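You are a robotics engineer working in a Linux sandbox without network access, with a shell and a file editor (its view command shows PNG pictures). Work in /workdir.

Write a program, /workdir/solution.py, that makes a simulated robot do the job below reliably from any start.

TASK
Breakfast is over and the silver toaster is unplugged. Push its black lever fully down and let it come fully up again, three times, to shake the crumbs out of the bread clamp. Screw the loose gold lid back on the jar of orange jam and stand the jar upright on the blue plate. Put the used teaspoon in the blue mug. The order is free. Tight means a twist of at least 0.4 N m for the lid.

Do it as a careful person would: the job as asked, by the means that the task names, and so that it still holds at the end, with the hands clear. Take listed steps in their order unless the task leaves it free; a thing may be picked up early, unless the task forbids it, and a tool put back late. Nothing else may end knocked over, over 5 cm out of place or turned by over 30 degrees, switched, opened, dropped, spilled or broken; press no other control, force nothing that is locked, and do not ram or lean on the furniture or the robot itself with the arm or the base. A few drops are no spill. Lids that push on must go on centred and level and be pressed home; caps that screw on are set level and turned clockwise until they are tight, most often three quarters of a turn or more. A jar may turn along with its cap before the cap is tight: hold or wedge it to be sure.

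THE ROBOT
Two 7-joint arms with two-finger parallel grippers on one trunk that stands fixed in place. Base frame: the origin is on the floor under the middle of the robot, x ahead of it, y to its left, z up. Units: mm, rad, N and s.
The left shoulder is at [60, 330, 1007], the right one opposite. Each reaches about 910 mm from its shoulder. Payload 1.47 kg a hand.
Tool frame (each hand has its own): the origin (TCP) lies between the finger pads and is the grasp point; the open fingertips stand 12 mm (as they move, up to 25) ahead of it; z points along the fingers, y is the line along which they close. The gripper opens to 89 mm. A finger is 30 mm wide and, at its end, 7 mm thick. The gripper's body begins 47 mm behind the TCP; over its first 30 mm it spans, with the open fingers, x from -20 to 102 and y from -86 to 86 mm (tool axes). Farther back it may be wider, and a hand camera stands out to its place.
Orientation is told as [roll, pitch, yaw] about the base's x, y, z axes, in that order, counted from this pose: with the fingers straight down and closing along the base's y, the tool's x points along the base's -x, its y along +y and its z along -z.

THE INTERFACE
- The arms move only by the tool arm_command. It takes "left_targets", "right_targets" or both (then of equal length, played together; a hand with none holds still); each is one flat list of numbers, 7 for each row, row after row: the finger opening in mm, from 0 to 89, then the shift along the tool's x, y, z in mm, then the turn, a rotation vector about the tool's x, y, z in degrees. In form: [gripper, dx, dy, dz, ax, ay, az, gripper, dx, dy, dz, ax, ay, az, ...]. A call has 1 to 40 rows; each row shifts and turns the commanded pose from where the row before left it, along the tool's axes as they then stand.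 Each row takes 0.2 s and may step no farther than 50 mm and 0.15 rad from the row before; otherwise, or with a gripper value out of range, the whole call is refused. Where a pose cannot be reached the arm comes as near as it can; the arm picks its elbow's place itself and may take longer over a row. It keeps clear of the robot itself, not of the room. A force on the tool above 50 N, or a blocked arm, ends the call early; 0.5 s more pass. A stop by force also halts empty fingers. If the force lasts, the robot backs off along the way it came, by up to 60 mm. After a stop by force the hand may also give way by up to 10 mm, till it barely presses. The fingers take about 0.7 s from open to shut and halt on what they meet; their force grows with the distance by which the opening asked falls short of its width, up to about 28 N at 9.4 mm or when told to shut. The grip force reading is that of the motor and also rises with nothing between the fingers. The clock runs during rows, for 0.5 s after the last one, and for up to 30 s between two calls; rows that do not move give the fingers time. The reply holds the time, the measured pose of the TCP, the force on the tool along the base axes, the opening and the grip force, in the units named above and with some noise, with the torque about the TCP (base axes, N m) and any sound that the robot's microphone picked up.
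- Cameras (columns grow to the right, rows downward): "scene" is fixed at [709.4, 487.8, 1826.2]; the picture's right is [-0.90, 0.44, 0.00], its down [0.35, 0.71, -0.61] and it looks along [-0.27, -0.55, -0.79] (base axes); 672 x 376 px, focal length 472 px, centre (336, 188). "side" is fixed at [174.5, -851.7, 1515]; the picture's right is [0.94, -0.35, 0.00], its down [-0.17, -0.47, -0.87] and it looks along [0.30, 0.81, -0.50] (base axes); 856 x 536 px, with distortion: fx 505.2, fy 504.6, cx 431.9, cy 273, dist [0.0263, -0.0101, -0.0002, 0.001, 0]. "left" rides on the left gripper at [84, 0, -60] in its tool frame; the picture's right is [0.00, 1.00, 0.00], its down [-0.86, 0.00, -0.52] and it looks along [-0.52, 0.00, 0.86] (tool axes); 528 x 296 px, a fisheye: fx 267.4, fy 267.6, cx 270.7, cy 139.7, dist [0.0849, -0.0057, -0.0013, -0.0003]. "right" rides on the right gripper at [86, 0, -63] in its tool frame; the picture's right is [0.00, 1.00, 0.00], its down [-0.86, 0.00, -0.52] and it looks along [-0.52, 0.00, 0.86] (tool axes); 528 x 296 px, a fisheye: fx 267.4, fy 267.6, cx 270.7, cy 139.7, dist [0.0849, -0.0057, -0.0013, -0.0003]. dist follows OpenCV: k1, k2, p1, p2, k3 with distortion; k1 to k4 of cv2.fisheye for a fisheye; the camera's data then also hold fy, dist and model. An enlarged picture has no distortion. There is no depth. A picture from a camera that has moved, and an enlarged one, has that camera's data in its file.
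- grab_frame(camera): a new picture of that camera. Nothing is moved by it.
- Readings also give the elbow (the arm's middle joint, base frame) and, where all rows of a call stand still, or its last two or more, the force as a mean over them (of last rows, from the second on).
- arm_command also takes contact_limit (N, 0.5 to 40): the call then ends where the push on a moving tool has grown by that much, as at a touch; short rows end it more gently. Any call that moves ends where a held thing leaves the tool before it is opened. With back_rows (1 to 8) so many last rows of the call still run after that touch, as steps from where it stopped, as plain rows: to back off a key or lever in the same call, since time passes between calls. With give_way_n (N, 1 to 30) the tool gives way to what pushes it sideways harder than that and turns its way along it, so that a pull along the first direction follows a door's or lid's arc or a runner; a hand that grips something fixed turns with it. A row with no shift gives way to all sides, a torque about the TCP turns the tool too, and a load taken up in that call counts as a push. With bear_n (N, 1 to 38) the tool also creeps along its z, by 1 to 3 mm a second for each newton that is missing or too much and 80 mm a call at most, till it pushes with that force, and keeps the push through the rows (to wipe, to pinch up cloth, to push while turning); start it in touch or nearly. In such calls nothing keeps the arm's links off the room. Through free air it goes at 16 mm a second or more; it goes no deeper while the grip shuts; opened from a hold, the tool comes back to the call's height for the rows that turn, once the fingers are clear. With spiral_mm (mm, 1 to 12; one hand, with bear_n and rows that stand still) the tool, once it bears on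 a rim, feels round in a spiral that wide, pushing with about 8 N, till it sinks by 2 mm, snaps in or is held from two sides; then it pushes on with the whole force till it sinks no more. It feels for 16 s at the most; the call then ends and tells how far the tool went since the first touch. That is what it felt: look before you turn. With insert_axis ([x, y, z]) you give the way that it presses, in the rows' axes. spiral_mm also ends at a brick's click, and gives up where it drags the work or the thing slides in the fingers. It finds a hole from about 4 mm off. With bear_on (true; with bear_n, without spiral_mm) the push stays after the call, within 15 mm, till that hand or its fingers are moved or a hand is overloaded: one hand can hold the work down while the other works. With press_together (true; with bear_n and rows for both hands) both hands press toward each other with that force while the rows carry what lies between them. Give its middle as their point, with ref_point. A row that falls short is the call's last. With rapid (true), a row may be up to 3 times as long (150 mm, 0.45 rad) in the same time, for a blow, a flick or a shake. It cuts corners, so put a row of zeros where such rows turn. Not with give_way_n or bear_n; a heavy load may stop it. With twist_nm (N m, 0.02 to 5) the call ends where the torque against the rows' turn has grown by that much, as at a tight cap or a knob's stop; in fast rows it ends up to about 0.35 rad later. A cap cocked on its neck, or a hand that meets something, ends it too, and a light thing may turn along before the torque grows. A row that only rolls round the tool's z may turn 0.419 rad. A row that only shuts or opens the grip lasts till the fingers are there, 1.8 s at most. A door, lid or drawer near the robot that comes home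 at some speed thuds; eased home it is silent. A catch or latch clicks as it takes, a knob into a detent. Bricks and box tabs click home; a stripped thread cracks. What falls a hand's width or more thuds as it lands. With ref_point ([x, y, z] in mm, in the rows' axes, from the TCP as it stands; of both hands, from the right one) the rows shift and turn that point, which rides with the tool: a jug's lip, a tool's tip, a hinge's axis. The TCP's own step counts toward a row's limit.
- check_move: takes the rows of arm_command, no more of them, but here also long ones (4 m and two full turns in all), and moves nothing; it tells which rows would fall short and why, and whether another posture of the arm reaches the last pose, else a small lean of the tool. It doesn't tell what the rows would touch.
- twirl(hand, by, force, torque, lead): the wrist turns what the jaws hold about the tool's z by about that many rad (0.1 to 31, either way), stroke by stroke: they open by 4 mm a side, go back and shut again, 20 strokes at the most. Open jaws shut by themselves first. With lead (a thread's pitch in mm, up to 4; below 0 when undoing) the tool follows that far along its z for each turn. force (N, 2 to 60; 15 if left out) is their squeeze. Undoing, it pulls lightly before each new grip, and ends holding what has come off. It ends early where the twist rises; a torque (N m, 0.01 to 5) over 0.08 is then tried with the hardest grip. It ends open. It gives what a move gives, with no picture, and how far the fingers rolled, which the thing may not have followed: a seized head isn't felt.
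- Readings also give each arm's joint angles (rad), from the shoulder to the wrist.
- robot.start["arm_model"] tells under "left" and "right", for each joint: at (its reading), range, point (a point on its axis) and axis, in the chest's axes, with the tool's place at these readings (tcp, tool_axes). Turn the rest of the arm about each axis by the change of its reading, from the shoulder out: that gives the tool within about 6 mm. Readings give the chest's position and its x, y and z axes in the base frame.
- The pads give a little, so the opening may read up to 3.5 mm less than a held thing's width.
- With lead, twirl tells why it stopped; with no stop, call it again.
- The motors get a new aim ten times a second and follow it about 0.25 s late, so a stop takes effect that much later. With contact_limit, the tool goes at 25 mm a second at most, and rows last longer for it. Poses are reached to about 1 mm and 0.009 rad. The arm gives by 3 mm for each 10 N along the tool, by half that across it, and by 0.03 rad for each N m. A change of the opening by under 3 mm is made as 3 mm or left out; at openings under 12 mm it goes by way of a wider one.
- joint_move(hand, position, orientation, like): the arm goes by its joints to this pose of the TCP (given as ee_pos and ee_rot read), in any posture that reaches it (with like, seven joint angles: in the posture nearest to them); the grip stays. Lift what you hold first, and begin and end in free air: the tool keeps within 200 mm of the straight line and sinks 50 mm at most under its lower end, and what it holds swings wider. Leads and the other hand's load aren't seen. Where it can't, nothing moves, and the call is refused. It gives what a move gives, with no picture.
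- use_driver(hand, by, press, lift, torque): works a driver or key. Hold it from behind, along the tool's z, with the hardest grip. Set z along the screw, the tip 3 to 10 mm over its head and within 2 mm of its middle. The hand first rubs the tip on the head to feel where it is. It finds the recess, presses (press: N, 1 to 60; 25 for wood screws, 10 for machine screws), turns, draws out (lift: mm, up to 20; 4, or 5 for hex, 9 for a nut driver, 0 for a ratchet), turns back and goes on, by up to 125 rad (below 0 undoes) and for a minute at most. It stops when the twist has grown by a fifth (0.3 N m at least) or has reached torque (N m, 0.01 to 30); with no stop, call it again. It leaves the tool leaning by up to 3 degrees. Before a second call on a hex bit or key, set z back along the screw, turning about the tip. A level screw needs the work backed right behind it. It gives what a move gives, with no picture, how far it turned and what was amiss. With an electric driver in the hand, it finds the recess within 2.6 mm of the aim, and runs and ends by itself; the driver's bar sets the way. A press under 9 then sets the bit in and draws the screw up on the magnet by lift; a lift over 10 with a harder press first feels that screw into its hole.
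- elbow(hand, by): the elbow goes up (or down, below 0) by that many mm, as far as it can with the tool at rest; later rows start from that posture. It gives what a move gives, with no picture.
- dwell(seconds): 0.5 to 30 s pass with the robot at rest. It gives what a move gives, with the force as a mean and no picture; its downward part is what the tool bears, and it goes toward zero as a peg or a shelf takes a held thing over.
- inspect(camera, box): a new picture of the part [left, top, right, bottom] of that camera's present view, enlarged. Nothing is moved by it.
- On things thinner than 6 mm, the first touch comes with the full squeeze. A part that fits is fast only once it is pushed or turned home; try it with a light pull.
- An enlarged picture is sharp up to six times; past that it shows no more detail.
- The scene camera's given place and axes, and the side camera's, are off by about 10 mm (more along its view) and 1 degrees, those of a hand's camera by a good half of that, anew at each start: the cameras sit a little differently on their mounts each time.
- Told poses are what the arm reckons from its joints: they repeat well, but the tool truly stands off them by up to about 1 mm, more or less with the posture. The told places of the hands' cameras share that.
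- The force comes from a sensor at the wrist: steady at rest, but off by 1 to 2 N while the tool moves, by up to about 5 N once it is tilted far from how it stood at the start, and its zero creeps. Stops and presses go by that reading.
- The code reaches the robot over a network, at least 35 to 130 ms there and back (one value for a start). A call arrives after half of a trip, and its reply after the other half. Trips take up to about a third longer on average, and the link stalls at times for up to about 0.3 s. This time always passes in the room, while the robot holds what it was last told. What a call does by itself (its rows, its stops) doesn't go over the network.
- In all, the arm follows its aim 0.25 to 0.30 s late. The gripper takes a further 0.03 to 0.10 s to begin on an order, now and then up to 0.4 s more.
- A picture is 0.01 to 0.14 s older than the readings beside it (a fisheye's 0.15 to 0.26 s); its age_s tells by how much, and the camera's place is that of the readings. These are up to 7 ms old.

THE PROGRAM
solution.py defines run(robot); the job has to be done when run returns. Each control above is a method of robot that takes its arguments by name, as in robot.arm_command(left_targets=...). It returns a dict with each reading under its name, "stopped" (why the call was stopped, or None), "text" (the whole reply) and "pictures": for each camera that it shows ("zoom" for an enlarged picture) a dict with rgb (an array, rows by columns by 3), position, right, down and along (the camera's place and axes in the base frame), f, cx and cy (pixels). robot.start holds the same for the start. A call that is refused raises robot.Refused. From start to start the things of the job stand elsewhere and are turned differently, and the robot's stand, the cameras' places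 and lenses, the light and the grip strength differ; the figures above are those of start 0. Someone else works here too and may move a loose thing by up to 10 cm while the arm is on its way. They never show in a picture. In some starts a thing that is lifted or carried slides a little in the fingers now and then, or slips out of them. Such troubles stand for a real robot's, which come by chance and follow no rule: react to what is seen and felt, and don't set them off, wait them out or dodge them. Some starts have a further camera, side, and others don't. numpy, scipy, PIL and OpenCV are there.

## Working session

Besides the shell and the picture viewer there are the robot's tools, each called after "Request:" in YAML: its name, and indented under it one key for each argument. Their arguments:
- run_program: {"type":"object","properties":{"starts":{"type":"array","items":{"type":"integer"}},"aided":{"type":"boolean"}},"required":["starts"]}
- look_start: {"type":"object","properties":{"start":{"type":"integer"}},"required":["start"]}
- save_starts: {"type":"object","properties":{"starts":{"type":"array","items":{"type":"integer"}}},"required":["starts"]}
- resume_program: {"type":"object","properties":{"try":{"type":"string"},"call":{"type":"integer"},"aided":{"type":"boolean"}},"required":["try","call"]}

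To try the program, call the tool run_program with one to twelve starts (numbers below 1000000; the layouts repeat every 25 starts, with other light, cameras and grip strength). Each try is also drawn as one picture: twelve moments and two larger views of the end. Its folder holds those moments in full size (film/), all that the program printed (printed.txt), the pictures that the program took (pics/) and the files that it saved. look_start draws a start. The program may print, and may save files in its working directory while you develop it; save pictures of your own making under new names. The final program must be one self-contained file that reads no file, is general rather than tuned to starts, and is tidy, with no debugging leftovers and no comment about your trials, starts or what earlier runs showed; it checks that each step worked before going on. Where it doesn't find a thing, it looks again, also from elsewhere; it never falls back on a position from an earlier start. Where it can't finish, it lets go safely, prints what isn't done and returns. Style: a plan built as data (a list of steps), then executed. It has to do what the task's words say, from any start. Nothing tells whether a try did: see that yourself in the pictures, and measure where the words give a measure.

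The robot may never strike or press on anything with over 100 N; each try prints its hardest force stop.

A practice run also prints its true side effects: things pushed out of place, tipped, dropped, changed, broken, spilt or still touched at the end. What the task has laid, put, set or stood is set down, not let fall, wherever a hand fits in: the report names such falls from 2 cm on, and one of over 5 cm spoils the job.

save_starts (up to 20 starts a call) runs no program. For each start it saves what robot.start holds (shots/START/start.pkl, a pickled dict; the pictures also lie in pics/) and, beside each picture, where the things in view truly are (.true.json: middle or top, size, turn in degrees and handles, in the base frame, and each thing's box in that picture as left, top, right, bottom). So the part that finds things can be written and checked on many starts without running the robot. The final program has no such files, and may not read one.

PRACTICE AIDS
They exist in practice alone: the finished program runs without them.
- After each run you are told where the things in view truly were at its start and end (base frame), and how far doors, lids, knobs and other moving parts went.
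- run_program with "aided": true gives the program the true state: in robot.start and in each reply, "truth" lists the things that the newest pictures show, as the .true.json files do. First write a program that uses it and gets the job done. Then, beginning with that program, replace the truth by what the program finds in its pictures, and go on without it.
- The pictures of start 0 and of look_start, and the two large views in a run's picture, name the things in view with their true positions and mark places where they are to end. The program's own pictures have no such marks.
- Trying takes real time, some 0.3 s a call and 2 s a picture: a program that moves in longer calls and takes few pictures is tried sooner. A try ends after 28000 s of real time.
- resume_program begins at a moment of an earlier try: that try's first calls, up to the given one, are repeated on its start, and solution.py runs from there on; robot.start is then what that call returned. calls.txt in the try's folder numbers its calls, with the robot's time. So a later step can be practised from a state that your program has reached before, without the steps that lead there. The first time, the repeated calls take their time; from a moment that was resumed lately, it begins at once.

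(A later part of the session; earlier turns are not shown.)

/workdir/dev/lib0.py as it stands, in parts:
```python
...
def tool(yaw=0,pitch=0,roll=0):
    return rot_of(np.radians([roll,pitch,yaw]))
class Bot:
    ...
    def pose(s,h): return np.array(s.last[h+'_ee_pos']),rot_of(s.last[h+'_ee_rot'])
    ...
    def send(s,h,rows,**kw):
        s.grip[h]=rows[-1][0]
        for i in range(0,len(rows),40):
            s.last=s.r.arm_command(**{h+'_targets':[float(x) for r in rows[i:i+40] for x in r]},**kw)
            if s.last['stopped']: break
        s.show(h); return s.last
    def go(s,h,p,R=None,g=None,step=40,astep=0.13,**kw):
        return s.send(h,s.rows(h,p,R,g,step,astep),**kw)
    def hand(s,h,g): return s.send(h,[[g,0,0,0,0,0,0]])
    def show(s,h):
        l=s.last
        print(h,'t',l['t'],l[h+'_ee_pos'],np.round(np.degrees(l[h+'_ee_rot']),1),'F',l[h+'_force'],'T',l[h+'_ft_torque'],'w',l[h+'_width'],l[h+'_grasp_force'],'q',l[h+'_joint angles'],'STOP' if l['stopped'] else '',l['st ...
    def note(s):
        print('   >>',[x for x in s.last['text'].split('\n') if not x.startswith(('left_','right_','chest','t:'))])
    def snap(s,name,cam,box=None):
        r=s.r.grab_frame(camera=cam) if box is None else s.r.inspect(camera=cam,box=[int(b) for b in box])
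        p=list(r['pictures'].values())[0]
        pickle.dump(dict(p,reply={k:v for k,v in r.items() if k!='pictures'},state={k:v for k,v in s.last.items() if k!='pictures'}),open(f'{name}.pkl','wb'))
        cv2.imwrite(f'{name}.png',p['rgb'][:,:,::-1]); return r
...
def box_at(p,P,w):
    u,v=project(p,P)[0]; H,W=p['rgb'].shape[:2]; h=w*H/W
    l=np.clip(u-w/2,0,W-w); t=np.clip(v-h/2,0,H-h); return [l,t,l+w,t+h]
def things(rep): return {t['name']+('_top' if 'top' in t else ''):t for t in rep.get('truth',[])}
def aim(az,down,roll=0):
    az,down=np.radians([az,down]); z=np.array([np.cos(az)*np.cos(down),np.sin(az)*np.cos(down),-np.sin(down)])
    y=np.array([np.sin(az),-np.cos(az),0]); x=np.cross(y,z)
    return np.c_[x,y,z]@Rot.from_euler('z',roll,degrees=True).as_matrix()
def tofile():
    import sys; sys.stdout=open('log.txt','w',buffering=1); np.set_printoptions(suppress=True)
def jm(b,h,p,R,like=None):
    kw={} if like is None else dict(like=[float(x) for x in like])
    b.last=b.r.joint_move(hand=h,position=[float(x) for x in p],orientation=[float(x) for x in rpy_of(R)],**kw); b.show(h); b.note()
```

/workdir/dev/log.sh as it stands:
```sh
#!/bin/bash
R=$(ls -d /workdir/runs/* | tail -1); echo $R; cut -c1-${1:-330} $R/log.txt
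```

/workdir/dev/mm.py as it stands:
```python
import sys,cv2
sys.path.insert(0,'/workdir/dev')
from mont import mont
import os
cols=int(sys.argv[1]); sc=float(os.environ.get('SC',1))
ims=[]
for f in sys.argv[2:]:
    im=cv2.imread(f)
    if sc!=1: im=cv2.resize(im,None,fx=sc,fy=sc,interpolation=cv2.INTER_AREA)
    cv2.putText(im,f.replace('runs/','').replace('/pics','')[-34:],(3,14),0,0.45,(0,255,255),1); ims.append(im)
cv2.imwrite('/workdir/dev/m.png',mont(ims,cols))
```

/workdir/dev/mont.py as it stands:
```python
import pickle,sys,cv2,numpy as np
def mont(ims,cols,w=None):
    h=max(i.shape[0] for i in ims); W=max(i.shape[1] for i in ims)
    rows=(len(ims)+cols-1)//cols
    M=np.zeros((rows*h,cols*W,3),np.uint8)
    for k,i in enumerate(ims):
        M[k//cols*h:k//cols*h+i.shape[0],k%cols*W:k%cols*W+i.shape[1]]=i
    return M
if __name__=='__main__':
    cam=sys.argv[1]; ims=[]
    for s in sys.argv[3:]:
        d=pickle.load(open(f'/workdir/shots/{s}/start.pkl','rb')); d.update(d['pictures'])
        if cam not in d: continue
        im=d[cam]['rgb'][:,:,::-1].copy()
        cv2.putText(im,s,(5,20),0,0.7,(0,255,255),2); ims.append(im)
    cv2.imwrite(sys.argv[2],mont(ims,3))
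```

View /workdir/dev/m.png

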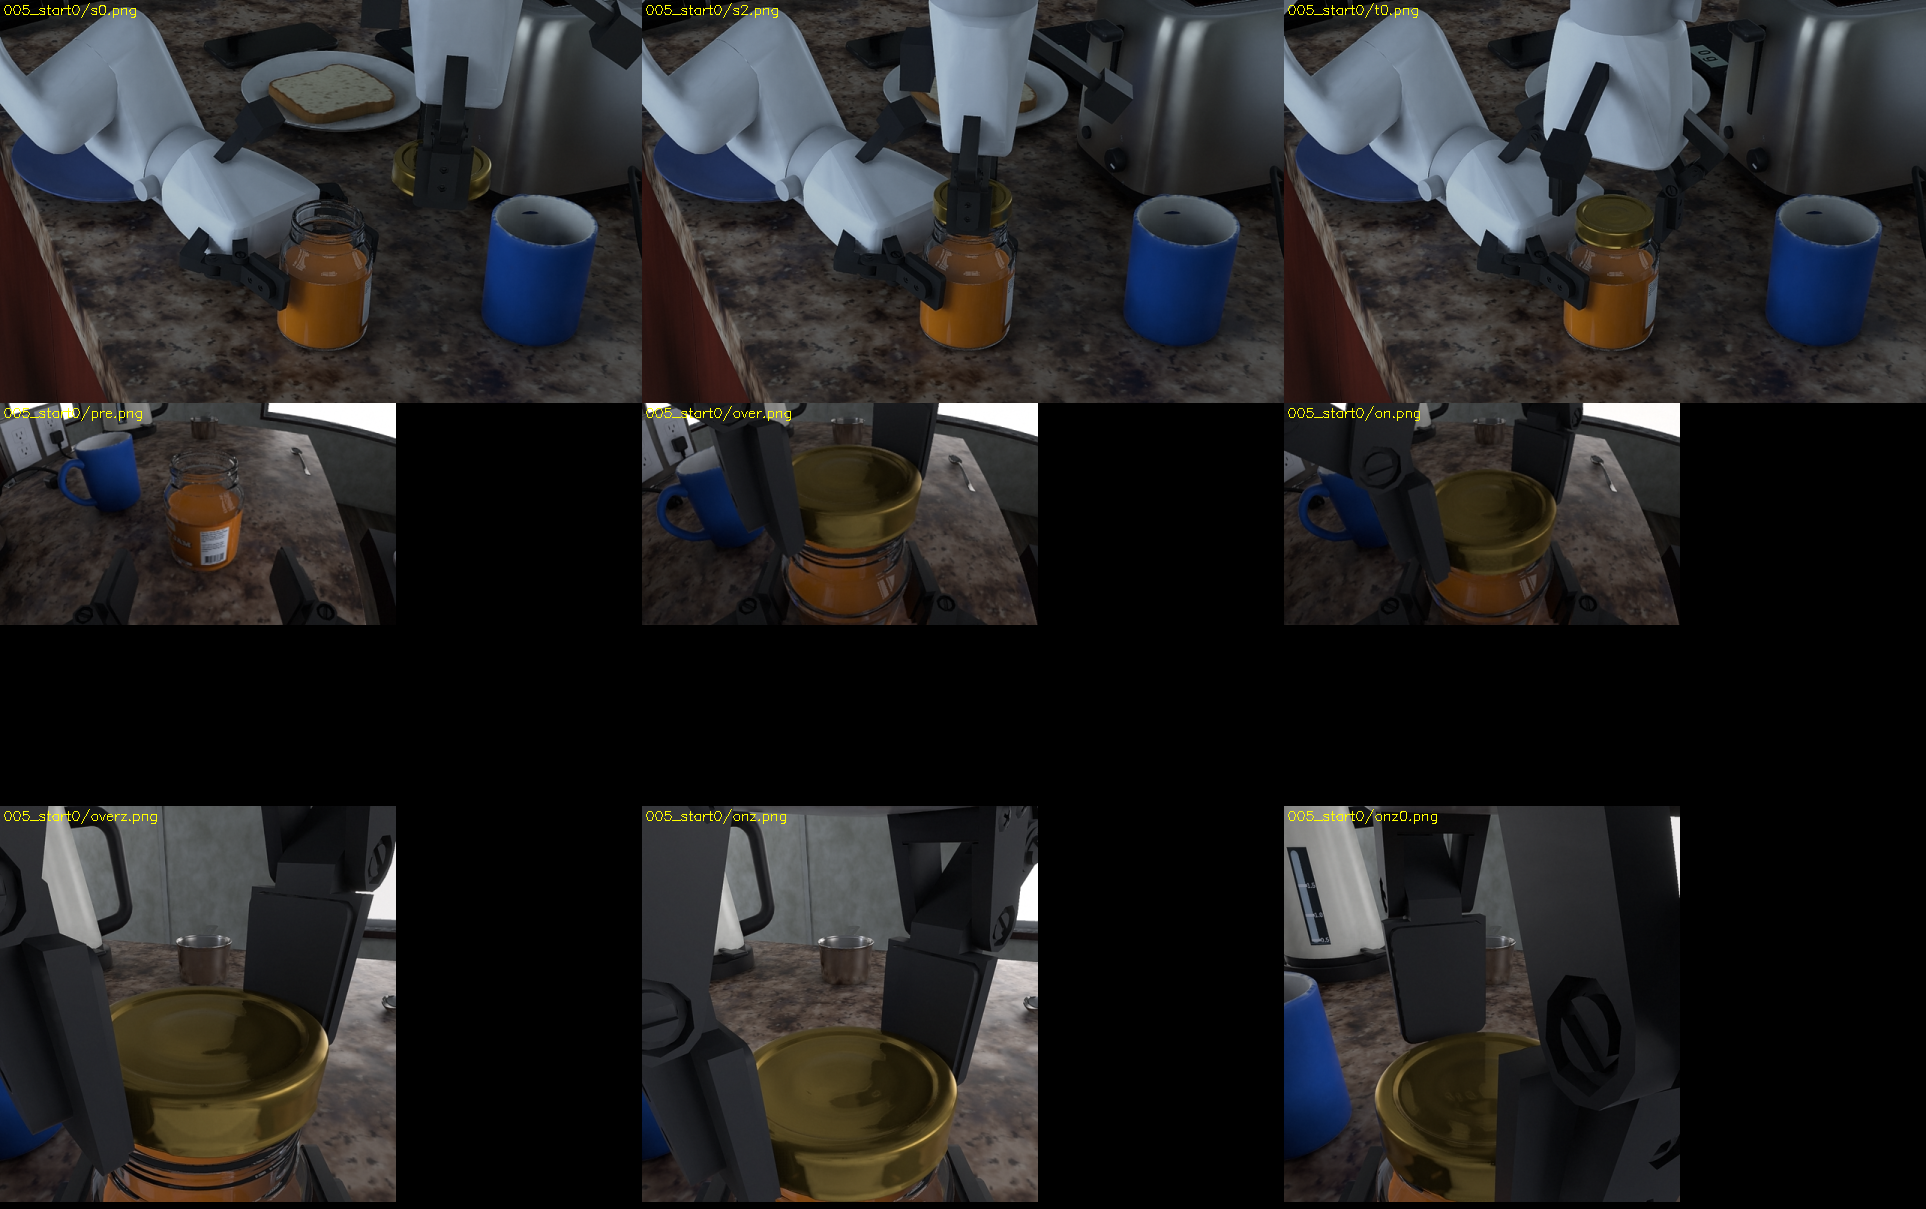

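```bash
cd /workdir; sed -n 14,24p runs/005_start0/calls.txt | tr '\n' ';'; cat > dev/e4.py <<'E'
def run(robot):
    tofile()
    b=Bot(robot); b.grip={'left':0,'right':0}; h='right'
    def tr():
        r=robot.grab_frame(camera='left'); t=things(r)
        print('   TRUTH',{k[-3:]:(v['centre'],v.get('yaw'),v.get('tilt')) for k,v in t.items() if 'jar' in k or 'lid' in k})
    jar=np.array([552.6,-107,0]); R=tool(155)
    b.go(h,jar+[0,0,1048],R); tr()
    for off in([0,0],[1.5,0],[2.5,0],[4,0],[0,2.5],[0,-4],[-6,0]):
        print('OFF',off); c=jar+[*off,0]
        b.go(h,c+[0,0,1048],R)
        b.go(h,c+[0,0,1022],R,step=1.5,contact_limit=6); tr()
        b.send(h,[[0,0,0,0,0,0,0]]*5,bear_n=8); tr()
        b.go(h,b.pose(h)[0]+[0,0,16],R,step=4)
    print('SPIRAL')
    c=jar+[3,3,0]
    b.go(h,c+[0,0,1048],R)
    b.go(h,c+[0,0,1022],R,step=1.5,contact_limit=4); tr()
    b.send(h,[[0,0,0,0,0,0,0]]*5,bear_n=10,spiral_mm=7); b.note(); tr()
    for k in range(5):
        print('stroke',k)
        for i in range(3):
            b.send(h,[[0,0,0,0.055,0,0,5]]*6,twist_nm=0.6)
            if b.last['stopped']: break
        b.show('left');tr()
        if b.last['stopped']: break
        b.hand(h,72); b.go(h,b.pose(h)[0],R); b.hand(h,0)
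    for i in range(12):
        b.send(h,[[0,0,0,0,0,0,1.0],[0]*7,[0]*7]); print('    left',b.last['left_ft_torque']);
        if i%3==2: tr(); b.note()
E
cat dev/lib0.py dev/e4.py > solution.py; sed -i 's/\[\[0,0,0,0.055,0,0,5\]\]/[[0,0,0,0.055,0,0,5]]/' solution.py
```

```text
14 23.7 s inspect;15 25.3 s arm_command;16 26.4 s arm_command;17 26.5 s inspect;18 26.6 s grab_frame;19 26.8 s inspect;20 29.4 s arm_command;21 29.6 s inspect;22 29.7 s grab_frame;23 29.9 s inspect;24 30.0 s check_move;
```

Request:
resume_program:
  try: "005_start0"
  call: 16
  aided: true

```text
start 0: the program ran to its end; ended at 140 s after 88 calls; force stops 0; side effects: jam jar is still touched; jam jar/cap is still touched; picture: runs/006_start0/film.png
truly, at the start (base frame, mm): toaster lever middle [881.0, 70.0, 1041.0], slid to -0.0 (shut 0.0, open 76.0); apricot jam jar middle [552.0, -107.0, 966.0], turned 132.0 degrees; side plate top [470.0, 205.0, 921.0], turned -168.0 degrees; teaspoon middle [430.0, -412.0, 922.0], turned -80.0 degrees; mug blue top [713.0, -156.0, 922.0], turned 72.0 degrees; side plate middle [470.0, 205.0, 925.0], turned -168.0 degrees; lid middle [500.0, 20.0, 922.0], turned -90.0 degrees
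truly, at the end (base frame, mm): toaster lever middle [881.0, 70.0, 1041.0], slid to -0.0 (shut 0.0, open 76.0); apricot jam jar middle [552.0, -108.0, 967.0], turned 124.0 degrees; side plate top [470.0, 205.0, 921.0], turned -168.0 degrees; teaspoon middle [430.0, -412.0, 922.0], turned -80.0 degrees; mug blue top [713.0, -156.0, 922.0], turned 72.0 degrees; lid middle [552.0, -108.0, 1015.0], turned -123.0 degrees; mug middle [718.0, -139.0, 962.0], turned 72.0 degrees; toaster browning dial middle [772.0, 40.0, 953.0], turned to 100.0 degrees (shut 0.0, open 250.0); toaster cancel button middle [775.0, 100.0, 953.0], slid to -0.0 (shut 0.0, open 2.0); side plate middle [470.0, 205.0, 925.0], turned -168.0 degrees; toaster plug middle [880.0, -151.0, 927.0], turned -90.0 degrees; toaster cord middle [898.0, -76.0, 949.0]; toaster middle [912.0, 70.0, 1010.0], turned -90.0 degrees; slice of bread middle [733.0, 264.0, 928.0]; side plate middle [734.0, 265.0, 925.0], turned -90.0 degrees; kettle cord middle [921.0, -310.0, 921.0]
truly, parts that move: toaster lever slides from 0 (shut) to 76 (open) mm: -0 at the start, -0 to -0 on the way, -0 at the end; toaster cancel button slides from 0 (shut) to 2 (open) mm: -0 at the start, -0 to -0 on the way, -0 at the end; toaster browning dial turns from 0 (shut) to 250 (open) degrees: 100 at the start, 100 to 100 on the way, 100 at the end; third tripod leg turns from 0 (shut) to 52 (open) degrees: 2.7 at the start, 2.7 to 2.7 on the way, 2.7 at the end; second tripod leg turns from 0 (shut) to 52 (open) degrees: 2.2 at the start, 2.2 to 2.2 on the way, 2.2 at the end; kettle switch turns from 0 (shut) to 14 (open) degrees: 0 at the start, 0 to 0 on the way, 0 at the end
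```

```bash
cd /workdir; dev/log.sh 700 | sed -e 's/ q \[[^]]*\]//' -e 's/STOP stopped in row/STOP/' | cut -c1-190
```

```text
/workdir/runs/006_start0
right t 27.2 [552.1, -106.3, 1047.3] [  0.   -0.4 155. ] F [0.1, -0.3, -0.3] T [0.04, 0.02, 0.0] w 60.5 27.9  
   TRUTH {'jar': ([553.0, -107.0, 966.0], 133.0, 0), 'lid': ([553.0, -107.0, 1033.0], 155.0, 0)}
OFF [0, 0]
right t 28.2 [552.8, -107.9, 1048.6] [ -0.1   0.1 155. ] F [-0.2, 0.0, -0.4] T [-0.01, -0.03, 0.0] w 60.5 28.0  
right t 30.8 [553.2, -107.5, 1039.3] [  0.   0. 155.] F [0.0, -0.2, 0.3] T [0.03, -0.01, 0.01] w 60.5 28.1 STOP 10 (right hand): the force on the tool changed by as much as was asked; the co
   TRUTH {'jar': ([553.0, -107.0, 966.0], 133.0, 0), 'lid': ([554.0, -108.0, 1025.0], 155.0, 0)}
right t 32.6 [553.8, -107.4, 1036.8] [ -0.1   0.  154.9] F [0.7, -0.7, 5.5] T [0.07, 0.1, 0.0] w 60.5 27.5  
   TRUTH {'jar': ([553.0, -107.0, 966.0], 133.0, 0), 'lid': ([554.0, -108.0, 1022.0], 155.0, 5)}
right t 34.2 [553.0, -107.1, 1048.4] [  0.4  -0.1 154.9] F [-0.1, -0.1, -0.3] T [0.01, -0.01, 0.0] w 60.5 27.6  
OFF [1.5, 0]
right t 35.0 [554.1, -107.7, 1048.3] [ -0.1  -0.1 154.9] F [-0.1, -0.1, -0.2] T [0.02, -0.02, 0.01] w 60.5 27.7  
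right t 37.9 [554.4, -106.9, 1037.5] [ -0.1   0.4 154.9] F [0.0, -0.3, 0.8] T [0.02, 0.04, 0.01] w 60.5 27.8 STOP 11 (right hand): the force on the tool changed by as much as was asked; the 
   TRUTH {'jar': ([553.0, -107.0, 966.0], 133.0, 0), 'lid': ([555.0, -107.0, 1023.0], 155.0, 5)}
right t 39.7 [554.7, -107.3, 1036.0] [ -0.1   0.3 154.9] F [-1.2, -1.0, 6.9] T [-0.05, 0.22, 0.03] w 60.5 27.8  
   TRUTH {'jar': ([553.0, -107.0, 966.0], 133.0, 0), 'lid': ([555.0, -108.0, 1022.0], 155.0, 7)}
right t 41.3 [554.1, -107.5, 1047.1] [ -0.1  -0.1 154.9] F [0.1, -0.2, -0.2] T [0.04, 0.01, 0.01] w 60.5 28.0  
OFF [2.5, 0]
right t 42.1 [555.4, -106.8, 1047.8] [  0.4  -0.1 155.4] F [0.0, -0.3, -0.3] T [0.05, -0.01, 0.0] w 60.5 27.7  
right t 45.2 [555.5, -107.0, 1037.9] [  0.1   0.3 154.9] F [-0.4, -0.3, 1.2] T [-0.04, 0.01, 0.01] w 60.5 27.6 STOP 12 (right hand): the force on the tool changed by as much as was asked; th
   TRUTH {'jar': ([553.0, -107.0, 966.0], 133.0, 0), 'lid': ([556.0, -108.0, 1023.0], 155.0, 7)}
right t 47.0 [555.7, -107.2, 1037.5] [  0.1   0.4 154.9] F [-0.4, -1.4, 8.5] T [-0.18, 0.22, 0.03] w 60.5 28.0  
   TRUTH {'jar': ([553.0, -107.0, 966.0], 133.0, 0), 'lid': ([556.0, -108.0, 1023.0], 155.0, 7)}
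right t 48.6 [555.4, -106.9, 1048.0] [  0.   -0.2 154.9] F [0.1, 0.1, -0.2] T [-0.01, 0.02, 0.01] w 60.5 28.0  
OFF [4, 0]
right t 49.4 [556.5, -107.3, 1047.6] [  0.   -0.2 154.9] F [-0.1, -0.1, -0.3] T [0.02, 0.0, 0.0] w 60.5 27.7  
right t 52.4 [556.3, -107.4, 1037.5] [  0.1   0.3 155.4] F [-0.3, -0.6, 1.0] T [0.0, 0.04, 0.02] w 60.5 28.2 STOP 12 (right hand): the force on the tool changed by as much as was asked; the 
   TRUTH {'jar': ([553.0, -107.0, 966.0], 133.0, 0), 'lid': ([557.0, -108.0, 1023.0], 155.0, 7)}
right t 54.2 [556.6, -107.5, 1037.1] [  0.2   0.4 155.3] F [-1.1, -2.5, 9.1] T [-0.19, 0.22, 0.05] w 60.5 27.9  
   TRUTH {'jar': ([553.0, -107.0, 966.0], 133.0, 0), 'lid': ([557.0, -108.0, 1023.0], 155.0, 7)}
right t 55.8 [556.2, -107.1, 1047.8] [ -0.2  -0.3 154.9] F [0.1, 0.0, -0.1] T [0.0, 0.01, 0.01] w 60.5 27.7  
OFF [0, 2.5]
right t 56.6 [552.8, -104.1, 1047.0] [ -0.2  -0.2 154.9] F [0.0, -0.2, -0.2] T [0.04, 0.0, 0.01] w 60.5 28.0  
right t 58.8 [553.0, -104.1, 1042.7] [ -0.3   0.6 154.8] F [0.1, -0.3, 0.9] T [0.02, -0.02, 0.01] w 60.5 27.8 STOP 8 (right hand): the force on the tool changed by as much as was asked; the 
   TRUTH {'jar': ([553.0, -107.0, 966.0], 133.0, 0), 'lid': ([553.0, -105.0, 1028.0], 155.0, 7)}
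right t 60.6 [553.6, -104.9, 1041.1] [ -0.3   0.6 154.8] F [0.8, -0.7, 6.5] T [-0.18, -0.06, 0.04] w 60.5 27.8  
   TRUTH {'jar': ([553.0, -107.0, 966.0], 133.0, 0), 'lid': ([554.0, -105.0, 1027.0], 155.0, 7)}
right t 62.1 [552.7, -104.3, 1051.7] [  0.3  -0.5 155.4] F [0.2, -0.6, -0.4] T [0.07, 0.03, 0.01] w 60.5 27.6  
OFF [0, -4]
right t 63.0 [553.1, -110.7, 1048.5] [ -0.1   0.1 154.9] F [0.0, -0.2, 0.1] T [0.03, 0.0, 0.01] w 60.5 28.2  
right t 65.6 [553.6, -111.1, 1040.5] [ -0.5   0.2 154.9] F [0.7, 0.6, 1.1] T [0.09, -0.07, 0.02] w 60.5 27.5 STOP 10 (right hand): the force on the tool changed by as much as was asked; the 
   TRUTH {'jar': ([553.0, -107.0, 967.0], 133.0, 0), 'lid': ([554.0, -111.0, 1026.0], 155.0, 7)}
right t 67.4 [553.8, -110.7, 1039.7] [ -0.7   0.6 154.9] F [1.8, 0.6, 7.6] T [0.23, -0.21, -0.01] w 60.5 27.9  
   TRUTH {'jar': ([553.0, -107.0, 966.0], 133.0, 0), 'lid': ([554.0, -111.0, 1025.0], 155.0, 7)}
right t 69.0 [552.6, -111.2, 1050.3] [  0.6  -0.8 154.8] F [-0.2, -0.2, 0.0] T [0.02, -0.04, 0.01] w 60.5 27.8  
OFF [-6, 0]
right t 69.8 [546.8, -107.0, 1047.7] [  0.    0.1 155.3] F [0.4, -0.6, -0.2] T [0.1, 0.06, 0.01] w 60.5 27.2  
right t 72.1 [546.4, -106.6, 1043.0] [  0.    0.4 155.3] F [-0.2, 0.0, 0.6] T [0.01, -0.02, 0.01] w 60.5 27.7 STOP 8 (right hand): the force on the tool changed by as much as was asked; the 
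   TRUTH {'jar': ([552.0, -107.0, 966.0], 133.0, 0), 'lid': ([547.0, -107.0, 1029.0], 155.0, 7)}
right t 73.9 [547.0, -106.3, 1041.7] [ -0.3   0.4 155.3] F [-2.0, 0.2, 6.8] T [-0.08, -0.16, -0.01] w 60.5 27.7  
   TRUTH {'jar': ([552.0, -107.0, 967.0], 133.0, 0), 'lid': ([547.0, -107.0, 1027.0], 155.0, 4)}
right t 75.5 [546.6, -106.1, 1052.3] [  0.6  -0.6 154.8] F [0.0, -0.2, 0.0] T [0.03, -0.01, 0.01] w 60.5 28.5  
SPIRAL
right t 76.3 [555.8, -105.0, 1049.1] [ -0.3   0.2 154.8] F [-0.2, -0.1, 0.3] T [0.01, -0.04, 0.01] w 60.5 27.7  
right t 78.9 [556.0, -104.7, 1040.2] [ -0.1   0.2 154.8] F [-0.2, -0.1, 1.1] T [0.0, -0.01, 0.01] w 60.5 27.8 STOP 10 (right hand): the force on the tool changed by as much as was asked; the
   TRUTH {'jar': ([553.0, -107.0, 966.0], 133.0, 0), 'lid': ([556.0, -105.0, 1026.0], 155.0, 5)}
right t 87.1 [552.3, -107.0, 1031.5] [  0.3   1.2 155.7] F [0.7, -0.2, 1.2] T [0.05, -0.01, 0.01] w 60.5 27.5 STOP 5 (right hand): it sank and bears again, or is held from two sides; the com
   >> ["right joints allow a turn about the tool's z of: [2.269, -3.84]", 'the right tool went since the first touch: [-3.9, -2.1, -8.6]', 'stopped in row 5 (right hand): it sank and bears a
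   TRUTH {'jar': ([553.0, -107.0, 966.0], 132.0, 0), 'lid': ([553.0, -107.0, 1017.0], 156.0, 0)}
stroke 0
right t 89.1 [552.0, -107.5, 1031.2] [ -0.1   1.  125.7] F [-0.3, -0.3, 0.5] T [-0.08, 0.07, 0.07] w 60.5 27.9  
right t 90.9 [551.8, -107.3, 1031.1] [-0.3  0.5 95.6] F [-1.9, -1.2, 3.0] T [-0.13, 0.39, 0.05] w 60.5 28.2  
right t 93.0 [551.9, -107.0, 1030.6] [-0.3 -0.1 65.5] F [0.0, 0.6, 2.3] T [0.15, 0.32, 0.07] w 60.5 27.5  
left t 93.0 [549.6, -101.6, 971.3] [ -4.8  85.1 105.4] F [-0.8, -0.3, 1.1] T [0.12, -0.16, -0.05] w 70.8 27.2  
   TRUTH {'jar': ([553.0, -107.0, 967.0], 132.0, 0), 'lid': ([552.0, -107.0, 1017.0], 65.0, 0)}
right t 94.2 [552.7, -107.0, 1029.4] [-0.8  0.4 65.5] F [-0.3, 0.0, 0.0] T [0.0, -0.05, 0.01] w 72.5 0.0  
right t 97.4 [552.2, -107.0, 1029.8] [ -0.3   0.5 155.2] F [0.0, -0.1, 0.0] T [0.02, 0.01, 0.01] w 72.5 0.1  
right t 99.2 [552.1, -106.9, 1030.0] [ -0.2   0.5 155.1] F [-0.4, -0.2, 0.2] T [0.15, -0.02, 0.0] w 61.1 28.1  
stroke 1
right t 101.0 [551.9, -107.1, 1029.7] [ -0.4   0.3 125.4] F [-0.5, -0.4, 2.3] T [0.04, 0.03, 0.04] w 61.1 28.2  
right t 102.9 [552.2, -107.1, 1029.5] [-0.5  0.1 95.5] F [-0.3, 0.1, 2.6] T [0.01, 0.01, 0.06] w 61.1 28.2  
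right t 104.8 [552.2, -107.0, 1029.2] [-0.5  0.1 65.3] F [-0.1, 0.1, 2.5] T [0.04, -0.01, 0.05] w 61.1 27.8  
left t 104.8 [549.7, -101.7, 971.2] [ -2.4  84.9 107.8] F [0.2, -0.1, 0.2] T [0.1, 0.0, -0.08] w 70.8 27.3  
   TRUTH {'jar': ([553.0, -107.0, 966.0], 132.0, 0), 'lid': ([553.0, -108.0, 1015.0], -24.0, 0)}
right t 105.9 [552.1, -107.1, 1028.0] [-0.5  0.1 65.3] F [0.0, -0.1, 0.1] T [0.02, 0.0, 0.01] w 72.5 0.0  
right t 109.3 [552.2, -107.0, 1027.8] [ -0.1  -0.1 155.1] F [-0.1, -0.2, -0.1] T [0.04, 0.0, 0.02] w 72.5 0.1  
right t 110.9 [552.3, -107.1, 1028.0] [ -0.2  -0.1 155.1] F [-0.1, -0.1, -0.2] T [0.04, -0.02, 0.04] w 60.5 28.2  
stroke 2
right t 112.8 [552.3, -107.1, 1027.6] [ -0.2  -0.1 125. ] F [-0.6, -0.2, 0.0] T [0.04, -0.06, 0.03] w 60.5 27.8  
right t 114.6 [552.0, -107.1, 1027.1] [-0.3 -0.2 94.9] F [-1.4, -0.3, 2.1] T [0.02, -0.03, 0.03] w 60.5 27.9  
right t 117.3 [552.5, -106.3, 1026.9] [-0.2 -0.3 66. ] F [-1.8, -0.4, 2.8] T [-0.11, -0.26, 0.6] w 60.5 27.4  
left t 117.3 [549.9, -101.1, 970.8] [ -0.8  84.7 108.6] F [2.3, 1.6, 0.6] T [0.1, 0.14, -0.6] w 69.3 23.2  
   TRUTH {'jar': ([553.0, -107.0, 967.0], 125.0, 0), 'lid': ([553.0, -107.0, 1015.0], -113.0, 0)}
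right t 118.4 [552.0, -107.3, 1025.8] [ 0.4 -0.3 64.9] F [-0.1, -0.2, -0.1] T [0.04, -0.02, 0.01] w 72.5 0.0  
right t 121.7 [552.5, -106.4, 1026.7] [ -0.2   0.1 155.1] F [-0.2, -0.1, -0.2] T [0.03, -0.03, 0.0] w 72.5 0.1  
right t 123.5 [552.4, -106.6, 1026.7] [ -0.1   0.1 155. ] F [-0.3, -0.5, 2.3] T [0.03, 0.0, 0.02] w 61.1 27.4  
stroke 3
right t 124.5 [552.2, -107.0, 1026.8] [  0.    0.1 151.2] F [0.2, -0.1, 0.9] T [0.13, -0.01, -0.49] w 61.1 28.1 STOP 3 (right hand): the torque grew by the amount asked; the commanded pose i
left t 124.5 [549.6, -101.8, 971.1] [ -1.   84.8 109. ] F [-0.5, -0.8, 0.3] T [0.01, -0.03, 0.54] w 69.3 23.0 STOP 3 (right hand): the torque grew by the amount asked; the commanded pose is 
   TRUTH {'jar': ([552.0, -108.0, 966.0], 126.0, 0), 'lid': ([552.0, -108.0, 1015.0], -116.0, 0)}
right t 125.9 [552.1, -106.9, 1026.8] [ -0.1   0.1 150.8] F [0.3, -0.4, 0.0] T [0.07, 0.01, -0.17] w 61.1 27.5  
    left [0.07, -0.13, 0.19]
right t 127.2 [552.1, -106.9, 1026.8] [  0.    0.1 150.2] F [-0.2, -0.3, -0.1] T [0.03, 0.01, -0.02] w 61.1 27.5  
    left [0.09, -0.04, 0.01]
right t 128.4 [552.0, -106.8, 1026.8] [  0.    0.  149.6] F [-0.2, -0.1, -0.1] T [0.08, -0.01, 0.13] w 61.1 28.0  
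    left [0.17, 0.11, -0.17]
   TRUTH {'jar': ([552.0, -107.0, 966.0], 125.0, 0), 'lid': ([552.0, -107.0, 1015.0], -117.0, 0)}
   >> ["right joints allow a turn about the tool's z of: [2.094, -4.014]"]
right t 129.8 [551.9, -106.8, 1026.8] [  0.    0.1 149.2] F [-1.3, -1.3, 0.6] T [0.06, 0.01, 0.46] w 61.1 27.9  
    left [0.08, 0.05, -0.44]
right t 131.1 [551.7, -106.9, 1026.8] [ -0.1   0.1 148.7] F [-0.3, -0.9, 0.0] T [-0.02, 0.03, 0.69] w 61.1 28.2  
    left [0.16, -0.05, -0.69]
right t 132.3 [551.7, -106.9, 1026.8] [ -0.1   0.1 147.4] F [0.5, -0.9, -0.2] T [0.06, -0.02, 0.74] w 61.1 27.4  
    left [0.17, -0.07, -0.73]
   TRUTH {'jar': ([552.0, -108.0, 966.0], 124.0, 0), 'lid': ([552.0, -108.0, 1015.0], -119.0, 0)}
   >> ["right joints allow a turn about the tool's z of: [2.094, -4.014]"]
right t 133.7 [551.5, -107.3, 1026.6] [ -0.1   0.1 146.7] F [-0.1, -1.0, -0.1] T [0.13, -0.03, 0.72] w 61.1 28.2  
    left [-0.01, 0.03, -0.73]
right t 134.9 [551.5, -107.3, 1026.5] [ -0.2   0.1 145.4] F [0.0, -1.2, -0.2] T [0.15, -0.04, 0.73] w 61.1 27.9  
    left [-0.04, 0.03, -0.76]
right t 136.2 [551.5, -107.3, 1026.5] [ -0.2   0.2 144.7] F [-0.3, -0.8, 0.3] T [-0.03, 0.04, 0.71] w 61.1 28.2  
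    left [0.24, 0.01, -0.67]
   TRUTH {'jar': ([552.0, -108.0, 967.0], 124.0, 0), 'lid': ([552.0, -108.0, 1015.0], -122.0, 0)}
   >> ["right joints allow a turn about the tool's z of: [2.094, -4.189]"]
right t 137.6 [551.4, -107.3, 1026.5] [ -0.2   0.2 143.5] F [-0.9, -1.0, 0.3] T [0.01, -0.02, 0.72] w 61.1 27.5  
    left [0.17, 0.04, -0.69]
right t 138.8 [551.4, -107.2, 1026.5] [ -0.2   0.2 142.7] F [0.3, -0.7, 0.0] T [-0.01, 0.03, 0.67] w 61.1 27.3  
    left [0.24, 0.01, -0.67]
right t 140.1 [551.7, -107.4, 1026.5] [ -0.3   0.3 141.4] F [0.6, -1.3, -0.3] T [0.07, -0.04, 0.72] w 60.9 27.5  
    left [0.12, -0.01, -0.75]
   TRUTH {'jar': ([552.0, -108.0, 967.0], 124.0, 0), 'lid': ([552.0, -108.0, 1015.0], -123.0, 0)}
   >> ["right joints allow a turn about the tool's z of: [2.094, -4.189]"]
```

```bash
cd /workdir; grep -m1 -o "the torque grew.*" runs/006_start0/log.txt; grep -m1 -o "it sank and.*" runs/006_start0/log.txt; cat > dev/e5.py <<'E'
def run(robot):
    tofile()
    b=Bot(robot); T=things(robot.start); S=robot.start['pictures']
    lev=np.array(T['toaster lever']['handles'][0]); sp=T['teaspoon']; mug=np.array(T['mug blue_top']['top'])
    def tr(name,P,key,w=200):
        r=b.snap(name,'side',box_at(S['side'],P,w)); t=things(r)
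        print('   TRUTH',{k[-5:]:(v['centre'],v.get('now'),v.get('yaw'),v.get('tilt'),v.get('foot_top_z')) for k,v in t.items() if key in k})
    b.go('right',[350,-350,1250],tool(0))
    h='left'; R=aim(0,45,90); print(R)
    tip=lambda p: np.array(p)-R[:,2]*24.3
    b.hand(h,0)
    jm(b,h,tip(lev+[-100,0,120]),R,[0.3,0,0,1.5,0,0.8,-1.5])
    b.go(h,tip(lev+[0,0,25])); tr('l0',lev,'lever'); b.snap('l0h',h)
    b.go(h,tip(lev+[0,0,-5]),step=3,contact_limit=1.5); tr('l1',lev,'lever')
    for i in range(8):
        b.go(h,b.pose(h)[0]+[0,0,-9],step=5)
    tr('l2',lev,'lever')
    for i in range(5):
        b.go(h,b.pose(h)[0]+[0,0,-2],step=2); b.note()
        if b.last['left_force'][2]>25: break
    tr('l3',lev,'lever');b.snap('l3h',h)
    b.go(h,tip(lev+[0,0,25]),step=8); b.note(); tr('l4',lev,'lever')
    b.go(h,tip(lev+[-200,150,200]))
    h='right'; c=np.array(sp['centre']); a=np.radians(sp['yaw']); u=np.array([np.cos(a),np.sin(a),0])
    R=tool(sp['yaw'],-15); g=c-u*48; g[2]=915+30
    b.go(h,g+[0,0,120],R,g=35); b.snap('sp0',h)
    b.go(h,g+[0,0,10],R)
    b.go(h,g-[0,0,10],R,step=2,contact_limit=3); tr('sp1',c,'spoon')
    b.go(h,b.pose(h)[0]+[0,0,2.5],R)
    b.hand(h,0); tr('sp2',c,'spoon')
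    b.go(h,g+[0,0,30],R); tr('sp3',c,'spoon');b.snap('sp3h',h)
    b.go(h,g+[0,0,200],R)
    R=aim(15,30); pm=mug+[10,3,0]; pm[2]=1180
    b.go(h,[600,-300,1200],aim(15,75))
    b.go(h,pm,R); tr('sp4',pm-[0,0,100],'spoon',260); b.snap('sp4h',h)
    b.go(h,pm-[0,0,120],R)
    b.go(h,pm-[0,0,160],R,step=3,contact_limit=2); tr('sp5',mug+[0,0,100],'spoon'); b.snap('sp5h',h)
    b.hand(h,30); b.note(); tr('sp6',mug+[0,0,100],'spoon')
    b.go(h,b.pose(h)[0]-R[:,2]*70+[0,0,10],R); b.note(); tr('sp7',mug+[0,0,100],'spoon')
    b.go(h,b.pose(h)[0]+[0,0,100],R); b.snap('sp8h',h)
E
cat dev/lib0.py dev/e5.py > solution.py
```

```text
the torque grew by the amount asked; the commanded pose is now the measured one
it sank and bears again, or is held from two sides; the commanded pose is now the measured one
```

Request:
run_program:
  starts: [0]
  aided: true

```text
start 0: the program ran to its end; ended at 59 s after 53 calls; force stops 0; side effects: none; picture: runs/007_start0/film.png
truly, at the start (base frame, mm): toaster lever middle [881.0, 70.0, 1041.0], slid to -0.0 (shut 0.0, open 76.0); apricot jam jar middle [552.0, -107.0, 966.0], turned 132.0 degrees; side plate top [470.0, 205.0, 921.0], turned -168.0 degrees; teaspoon middle [430.0, -412.0, 922.0], turned -80.0 degrees; mug blue top [713.0, -156.0, 922.0], turned 72.0 degrees; side plate middle [470.0, 205.0, 925.0], turned -168.0 degrees; lid middle [500.0, 20.0, 922.0], turned -90.0 degrees
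truly, at the end (base frame, mm): toaster lever middle [881.0, 70.0, 1041.0], slid to -0.0 (shut 0.0, open 76.0); apricot jam jar middle [552.0, -107.0, 966.0], turned 132.0 degrees; side plate top [470.0, 205.0, 921.0], turned -168.0 degrees; teaspoon middle [430.0, -412.0, 922.0], turned -81.0 degrees; mug blue top [713.0, -156.0, 922.0], turned 72.0 degrees; mug middle [719.0, -139.0, 962.0], turned 72.0 degrees; toaster browning dial middle [772.0, 40.0, 953.0], turned to 100.0 degrees (shut 0.0, open 250.0); toaster plug middle [880.0, -151.0, 927.0], turned -90.0 degrees; toaster cord middle [898.0, -76.0, 949.0]; lid middle [500.0, 20.0, 922.0], turned -90.0 degrees; toaster cancel button middle [775.0, 100.0, 953.0], slid to -0.0 (shut 0.0, open 2.0); kettle cord middle [921.0, -310.0, 921.0]; toaster middle [912.0, 70.0, 1010.0], turned -90.0 degrees; side plate middle [470.0, 205.0, 925.0], turned -168.0 degrees; kettle switch middle [839.0, -450.0, 953.0], turned to 0.0 degrees (shut 0.0, open 14.0); kettle plug middle [1007.0, -265.0, 977.0], turned -90.0 degrees
truly, parts that move: toaster lever slides from 0 (shut) to 76 (open) mm: -0 at the start, -0 to 76 on the way, -0 at the end; toaster browning dial turns from 0 (shut) to 250 (open) degrees: 100 at the start, 100 to 100 on the way, 100 at the end; toaster cancel button slides from 0 (shut) to 2 (open) mm: -0 at the start, -0 to -0 on the way, -0 at the end; kitchen scale tare button slides from 0 (shut) to 2 (open) mm: -0 at the start, -0 to -0 on the way, -0 at the end; kettle switch turns from 0 (shut) to 14 (open) degrees: 0 at the start, 0 to 0 on the way, 0 at the end; kettle lid turns from 0 (shut) to 82 (open) degrees: -0 at the start, -0 to -0 on the way, -0 at the end
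```

```bash
cd /workdir; dev/log.sh 700 | sed -e 's/STOP stopped in row/STOP/' | cut -c1-210; R=$(ls -d runs/* | tail -1); SC=0.56 python3 dev/mm.py 4 $R/l0.png $R/l3.png $R/sp1.png $R/sp3.png $R/sp4.png $R/sp5.png $R/sp6.png $R/sp7.png $R/l0h.png $R/sp3h.png $R/sp4h.png $R/sp8h.png
```

```text
/workdir/runs/007_start0
right t 1.8 [350.7, -350.2, 1249.9] [0.1 0.1 0.1] F [-0.1, 0.1, 0.0] T [-0.02, -0.03, 0.0] w 88.8 0.0 q [0.866, -0.541, -0.511, 1.592, -0.281, 2.019, -2.848]  
[[ 0.         -0.70710678  0.70710678]
 [-1.         -0.          0.        ]
 [ 0.         -0.70710678 -0.70710678]]
left t 3.3 [377.4, 103.3, 1237.6] [ 0.   0.  -0.1] F [0.0, 0.2, 0.0] T [-0.03, 0.01, 0.0] w 0.0 22.7 q [0.616, -0.134, 0.003, 1.389, 0.0, 1.888, -2.524]  
left t 6.0 [645.3, 69.9, 1215.2] [-44.9   0.   90. ] F [0.4, 0.0, -0.2] T [-0.02, 0.04, -0.03] w 0.0 22.4 q [0.717, 0.094, -0.215, 1.545, -0.452, 0.845, -0.873]  
   >> []
left t 7.4 [744.1, 70.5, 1122.5] [-45.1   0.1  90. ] F [-0.2, 0.3, 1.3] T [-0.03, 0.11, -0.06] w 0.0 22.3 q [0.595, 0.405, -0.223, 1.405, -0.353, 0.635, -0.939]  
   TRUTH {'lever': ([881.0, 70.0, 1041.0], -0.0, None, None, None)}
left t 10.6 [745.0, 69.8, 1088.6] [-45.   0.  90.] F [0.4, 0.2, 1.1] T [-0.04, 0.01, -0.05] w 0.0 22.5 q [0.602, 0.419, -0.236, 1.478, -0.384, 0.557, -0.894]  
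   TRUTH {'lever': ([881.0, 70.0, 1032.0], 9.4, None, None, None)}
left t 11.8 [744.9, 69.9, 1079.8] [-45.   0.  90.] F [0.7, 0.2, 1.4] T [-0.04, 0.0, -0.07] w 0.0 22.7 q [0.604, 0.422, -0.239, 1.497, -0.394, 0.534, -0.88]  
left t 12.8 [745.0, 69.7, 1070.5] [-45.1   0.   90. ] F [0.6, 0.3, 1.9] T [-0.05, 0.02, -0.07] w 0.0 22.4 q [0.606, 0.428, -0.244, 1.515, -0.405, 0.511, -0.866]  
left t 13.9 [745.1, 69.9, 1061.6] [-45.   0.  90.] F [0.9, 0.2, 2.1] T [-0.03, 0.01, -0.04] w 0.0 23.0 q [0.609, 0.435, -0.248, 1.532, -0.414, 0.492, -0.853]  
left t 14.9 [745.1, 69.8, 1053.6] [-45.1   0.   90. ] F [0.5, 0.4, 2.7] T [-0.02, 0.01, -0.03] w 0.0 22.5 q [0.613, 0.44, -0.255, 1.548, -0.424, 0.471, -0.838]  
left t 16.0 [745.1, 69.9, 1043.8] [-45.1  -0.1  90. ] F [0.6, 0.0, 2.8] T [-0.04, -0.03, -0.06] w 0.0 22.5 q [0.614, 0.447, -0.26, 1.562, -0.435, 0.45, -0.824]  
left t 17.0 [745.0, 69.7, 1036.0] [-45.2   0.1  90. ] F [0.2, -0.1, 3.2] T [-0.02, -0.01, -0.02] w 0.0 22.7 q [0.618, 0.454, -0.265, 1.576, -0.443, 0.429, -0.808]  
left t 18.1 [745.1, 69.7, 1027.1] [-45.2   0.1  90. ] F [0.3, 0.1, 3.5] T [-0.04, -0.02, -0.04] w 0.0 22.4 q [0.621, 0.463, -0.272, 1.59, -0.454, 0.408, -0.794]  
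left t 19.1 [744.8, 69.6, 1021.2] [-45.4   0.1  90. ] F [-0.8, 0.6, 7.2] T [0.0, -0.03, -0.01] w 0.0 22.5 q [0.627, 0.468, -0.279, 1.6, -0.466, 0.387, -0.777]  
   TRUTH {'lever': ([881.0, 70.0, 965.0], 76.0, None, None, None)}
left t 20.2 [744.8, 69.6, 1021.0] [-45.5   0.1  90. ] F [-1.3, 1.0, 8.3] T [0.0, -0.05, -0.03] w 0.0 22.8 q [0.627, 0.468, -0.281, 1.602, -0.468, 0.386, -0.775]  
   >> ["left joints allow a turn about the tool's z of: [2.443, -4.712]"]
left t 21.0 [744.7, 69.7, 1020.8] [-45.7   0.2  90. ] F [-2.0, 1.3, 10.0] T [0.02, -0.04, -0.01] w 0.0 22.3 q [0.628, 0.468, -0.284, 1.606, -0.471, 0.38, -0.77]  
   >> ["left joints allow a turn about the tool's z of: [2.443, -4.712]"]
left t 21.9 [744.9, 69.8, 1020.9] [-45.8   0.2  90. ] F [-2.9, 1.8, 11.5] T [0.03, -0.08, -0.01] w 0.0 22.3 q [0.63, 0.468, -0.286, 1.607, -0.475, 0.377, -0.766]  
   >> ["left joints allow a turn about the tool's z of: [2.443, -4.712]"]
left t 22.7 [744.8, 69.8, 1020.6] [-45.9   0.3  90. ] F [-3.5, 2.0, 13.3] T [0.03, -0.08, 0.0] w 0.0 22.6 q [0.632, 0.468, -0.29, 1.611, -0.476, 0.372, -0.763]  
   >> ["left joints allow a turn about the tool's z of: [2.443, -4.712]"]
left t 23.6 [744.8, 69.8, 1020.5] [-46.    0.3  90. ] F [-3.9, 2.2, 14.4] T [0.03, -0.06, -0.01] w 0.0 22.2 q [0.634, 0.468, -0.291, 1.611, -0.478, 0.368, -0.761]  
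   >> ["left joints allow a turn about the tool's z of: [2.443, -4.712]"]
   TRUTH {'lever': ([881.0, 70.0, 965.0], 76.0, None, None, None)}
left t 27.1 [746.6, 70.1, 1105.3] [-44.9   0.   90. ] F [0.3, 0.1, 0.0] T [-0.01, 0.06, -0.04] w 0.0 22.8 q [0.578, 0.417, -0.204, 1.431, -0.379, 0.604, -0.915]  
   >> ["left joints allow a turn about the tool's z of: [2.269, -4.538]"]
   TRUTH {'lever': ([881.0, 70.0, 1041.0], -0.0, None, None, None)}
left t 30.3 [545.2, 219.3, 1294.5] [-45.   0.  90.] F [0.1, 0.2, 0.0] T [-0.02, 0.04, -0.04] w 0.0 22.4 q [0.614, -0.379, -0.223, 1.805, -0.415, 0.99, -1.098]  
right t 33.2 [421.6, -365.8, 1065.4] [  0.1 -15.1 -80.1] F [0.0, 0.1, 0.2] T [-0.01, -0.01, 0.0] w 34.9 0.0 q [0.463, -0.459, -0.312, 2.196, -0.407, 1.401, -1.491]  
right t 34.5 [420.1, -363.6, 954.6] [ -0.3 -14.9 -79.9] F [0.1, -0.3, 0.4] T [0.08, 0.04, 0.0] w 34.9 0.0 q [0.44, -0.4, -0.356, 2.461, -0.45, 1.089, -1.419]  
right t 36.9 [422.2, -364.2, 942.8] [  0. -15. -80.] F [-0.2, -0.4, 0.6] T [0.05, -0.01, 0.01] w 34.9 0.2 q [0.436, -0.382, -0.361, 2.484, -0.459, 1.045, -1.408] STOP 9 (right hand): the force on the tool chang
   TRUTH {'spoon': ([430.0, -412.0, 922.0], None, -80.0, 0, [915.0, 929.0])}
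right t 37.9 [422.0, -364.0, 945.1] [  0.1 -15.  -80. ] F [-0.2, -0.1, 0.0] T [0.02, -0.02, 0.01] w 34.9 0.0 q [0.436, -0.387, -0.36, 2.48, -0.459, 1.051, -1.408]  
right t 39.1 [422.1, -364.0, 945.4] [  0.1 -15.  -80. ] F [-0.1, 0.1, 0.9] T [0.03, -0.01, 0.01] w 0.0 21.9 q [0.436, -0.387, -0.36, 2.48, -0.459, 1.052, -1.408]  
   TRUTH {'spoon': ([430.0, -412.0, 922.0], None, -81.0, 2, [914.0, 930.0])}
right t 40.2 [421.4, -364.7, 975.1] [  0.2 -15.  -80. ] F [-0.1, -0.2, -0.3] T [0.04, -0.02, 0.01] w 0.0 23.1 q [0.438, -0.424, -0.342, 2.423, -0.443, 1.143, -1.431] STOP 1 (right hand): the held thing left the
   TRUTH {'spoon': ([430.0, -412.0, 922.0], None, -81.0, 0, [915.0, 929.0])}
right t 42.2 [421.7, -364.8, 1144.7] [  0.2 -15.  -80. ] F [0.2, 0.1, -0.4] T [-0.03, 0.03, 0.0] w 0.0 22.4 q [0.447, -0.419, -0.269, 1.946, -0.37, 1.604, -1.559]  
right t 45.2 [600.0, -300.2, 1199.6] [  -0.2   14.8 -165.3] F [-0.5, -0.3, -0.1] T [0.05, -0.08, 0.01] w 0.0 22.4 q [0.323, 0.093, -0.321, 1.34, 0.096, 1.464, -0.25]  
right t 47.4 [722.6, -152.8, 1179.1] [   0.3   59.7 -164.9] F [0.1, -0.7, -0.6] T [0.08, -0.06, 0.11] w 0.0 22.7 q [0.454, 0.124, -0.195, 1.826, 0.07, 0.155, -0.051]  
   TRUTH {'spoon': ([430.0, -412.0, 922.0], None, -81.0, 0, [915.0, 929.0])}
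right t 49.0 [724.3, -152.8, 1060.6] [   0.1   60.4 -164.8] F [-0.2, -1.0, 0.1] T [0.08, -0.01, 0.13] w 0.0 22.8 q [0.237, 0.253, 0.068, 2.012, 0.241, -0.182, -0.234]  
right t 52.4 [723.3, -153.1, 1018.5] [  -0.5   59.9 -165.3] F [-0.1, -0.4, 0.1] T [0.03, -0.01, 0.06] w 0.0 23.0 q [0.155, 0.319, 0.155, 2.051, 0.202, -0.278, -0.215]  
   TRUTH {'spoon': ([430.0, -412.0, 922.0], None, -81.0, 0, [915.0, 929.0])}
right t 54.0 [722.6, -152.7, 1019.7] [  -0.5   60.  -165.3] F [-1.0, -0.2, 1.6] T [0.02, -0.06, 0.03] w 29.6 0.0 q [0.157, 0.318, 0.155, 2.053, 0.204, -0.279, -0.215]  
   >> ["right joints allow a turn about the tool's z of: [6.109, -6.109]"]
   TRUTH {'spoon': ([430.0, -412.0, 922.0], None, -81.0, 0, [915.0, 929.0])}
right t 56.0 [664.4, -168.4, 1063.9] [   0.1   59.9 -164.8] F [-0.2, -0.2, 0.1] T [0.01, -0.01, 0.03] w 30.0 0.0 q [0.08, 0.059, 0.218, 2.253, 0.173, -0.218, -0.162]  
   >> ["right joints allow a turn about the tool's z of: [4.538, -4.538]"]
   TRUTH {'spoon': ([430.0, -412.0, 922.0], None, -81.0, 0, [915.0, 929.0])}
right t 58.4 [664.9, -168.1, 1163.1] [  -0.1   60.  -165.3] F [-0.4, -0.3, -0.1] T [0.03, -0.05, 0.03] w 30.0 0.0 q [0.744, -0.073, -0.492, 2.091, -0.192, 0.068, 0.161]  
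```

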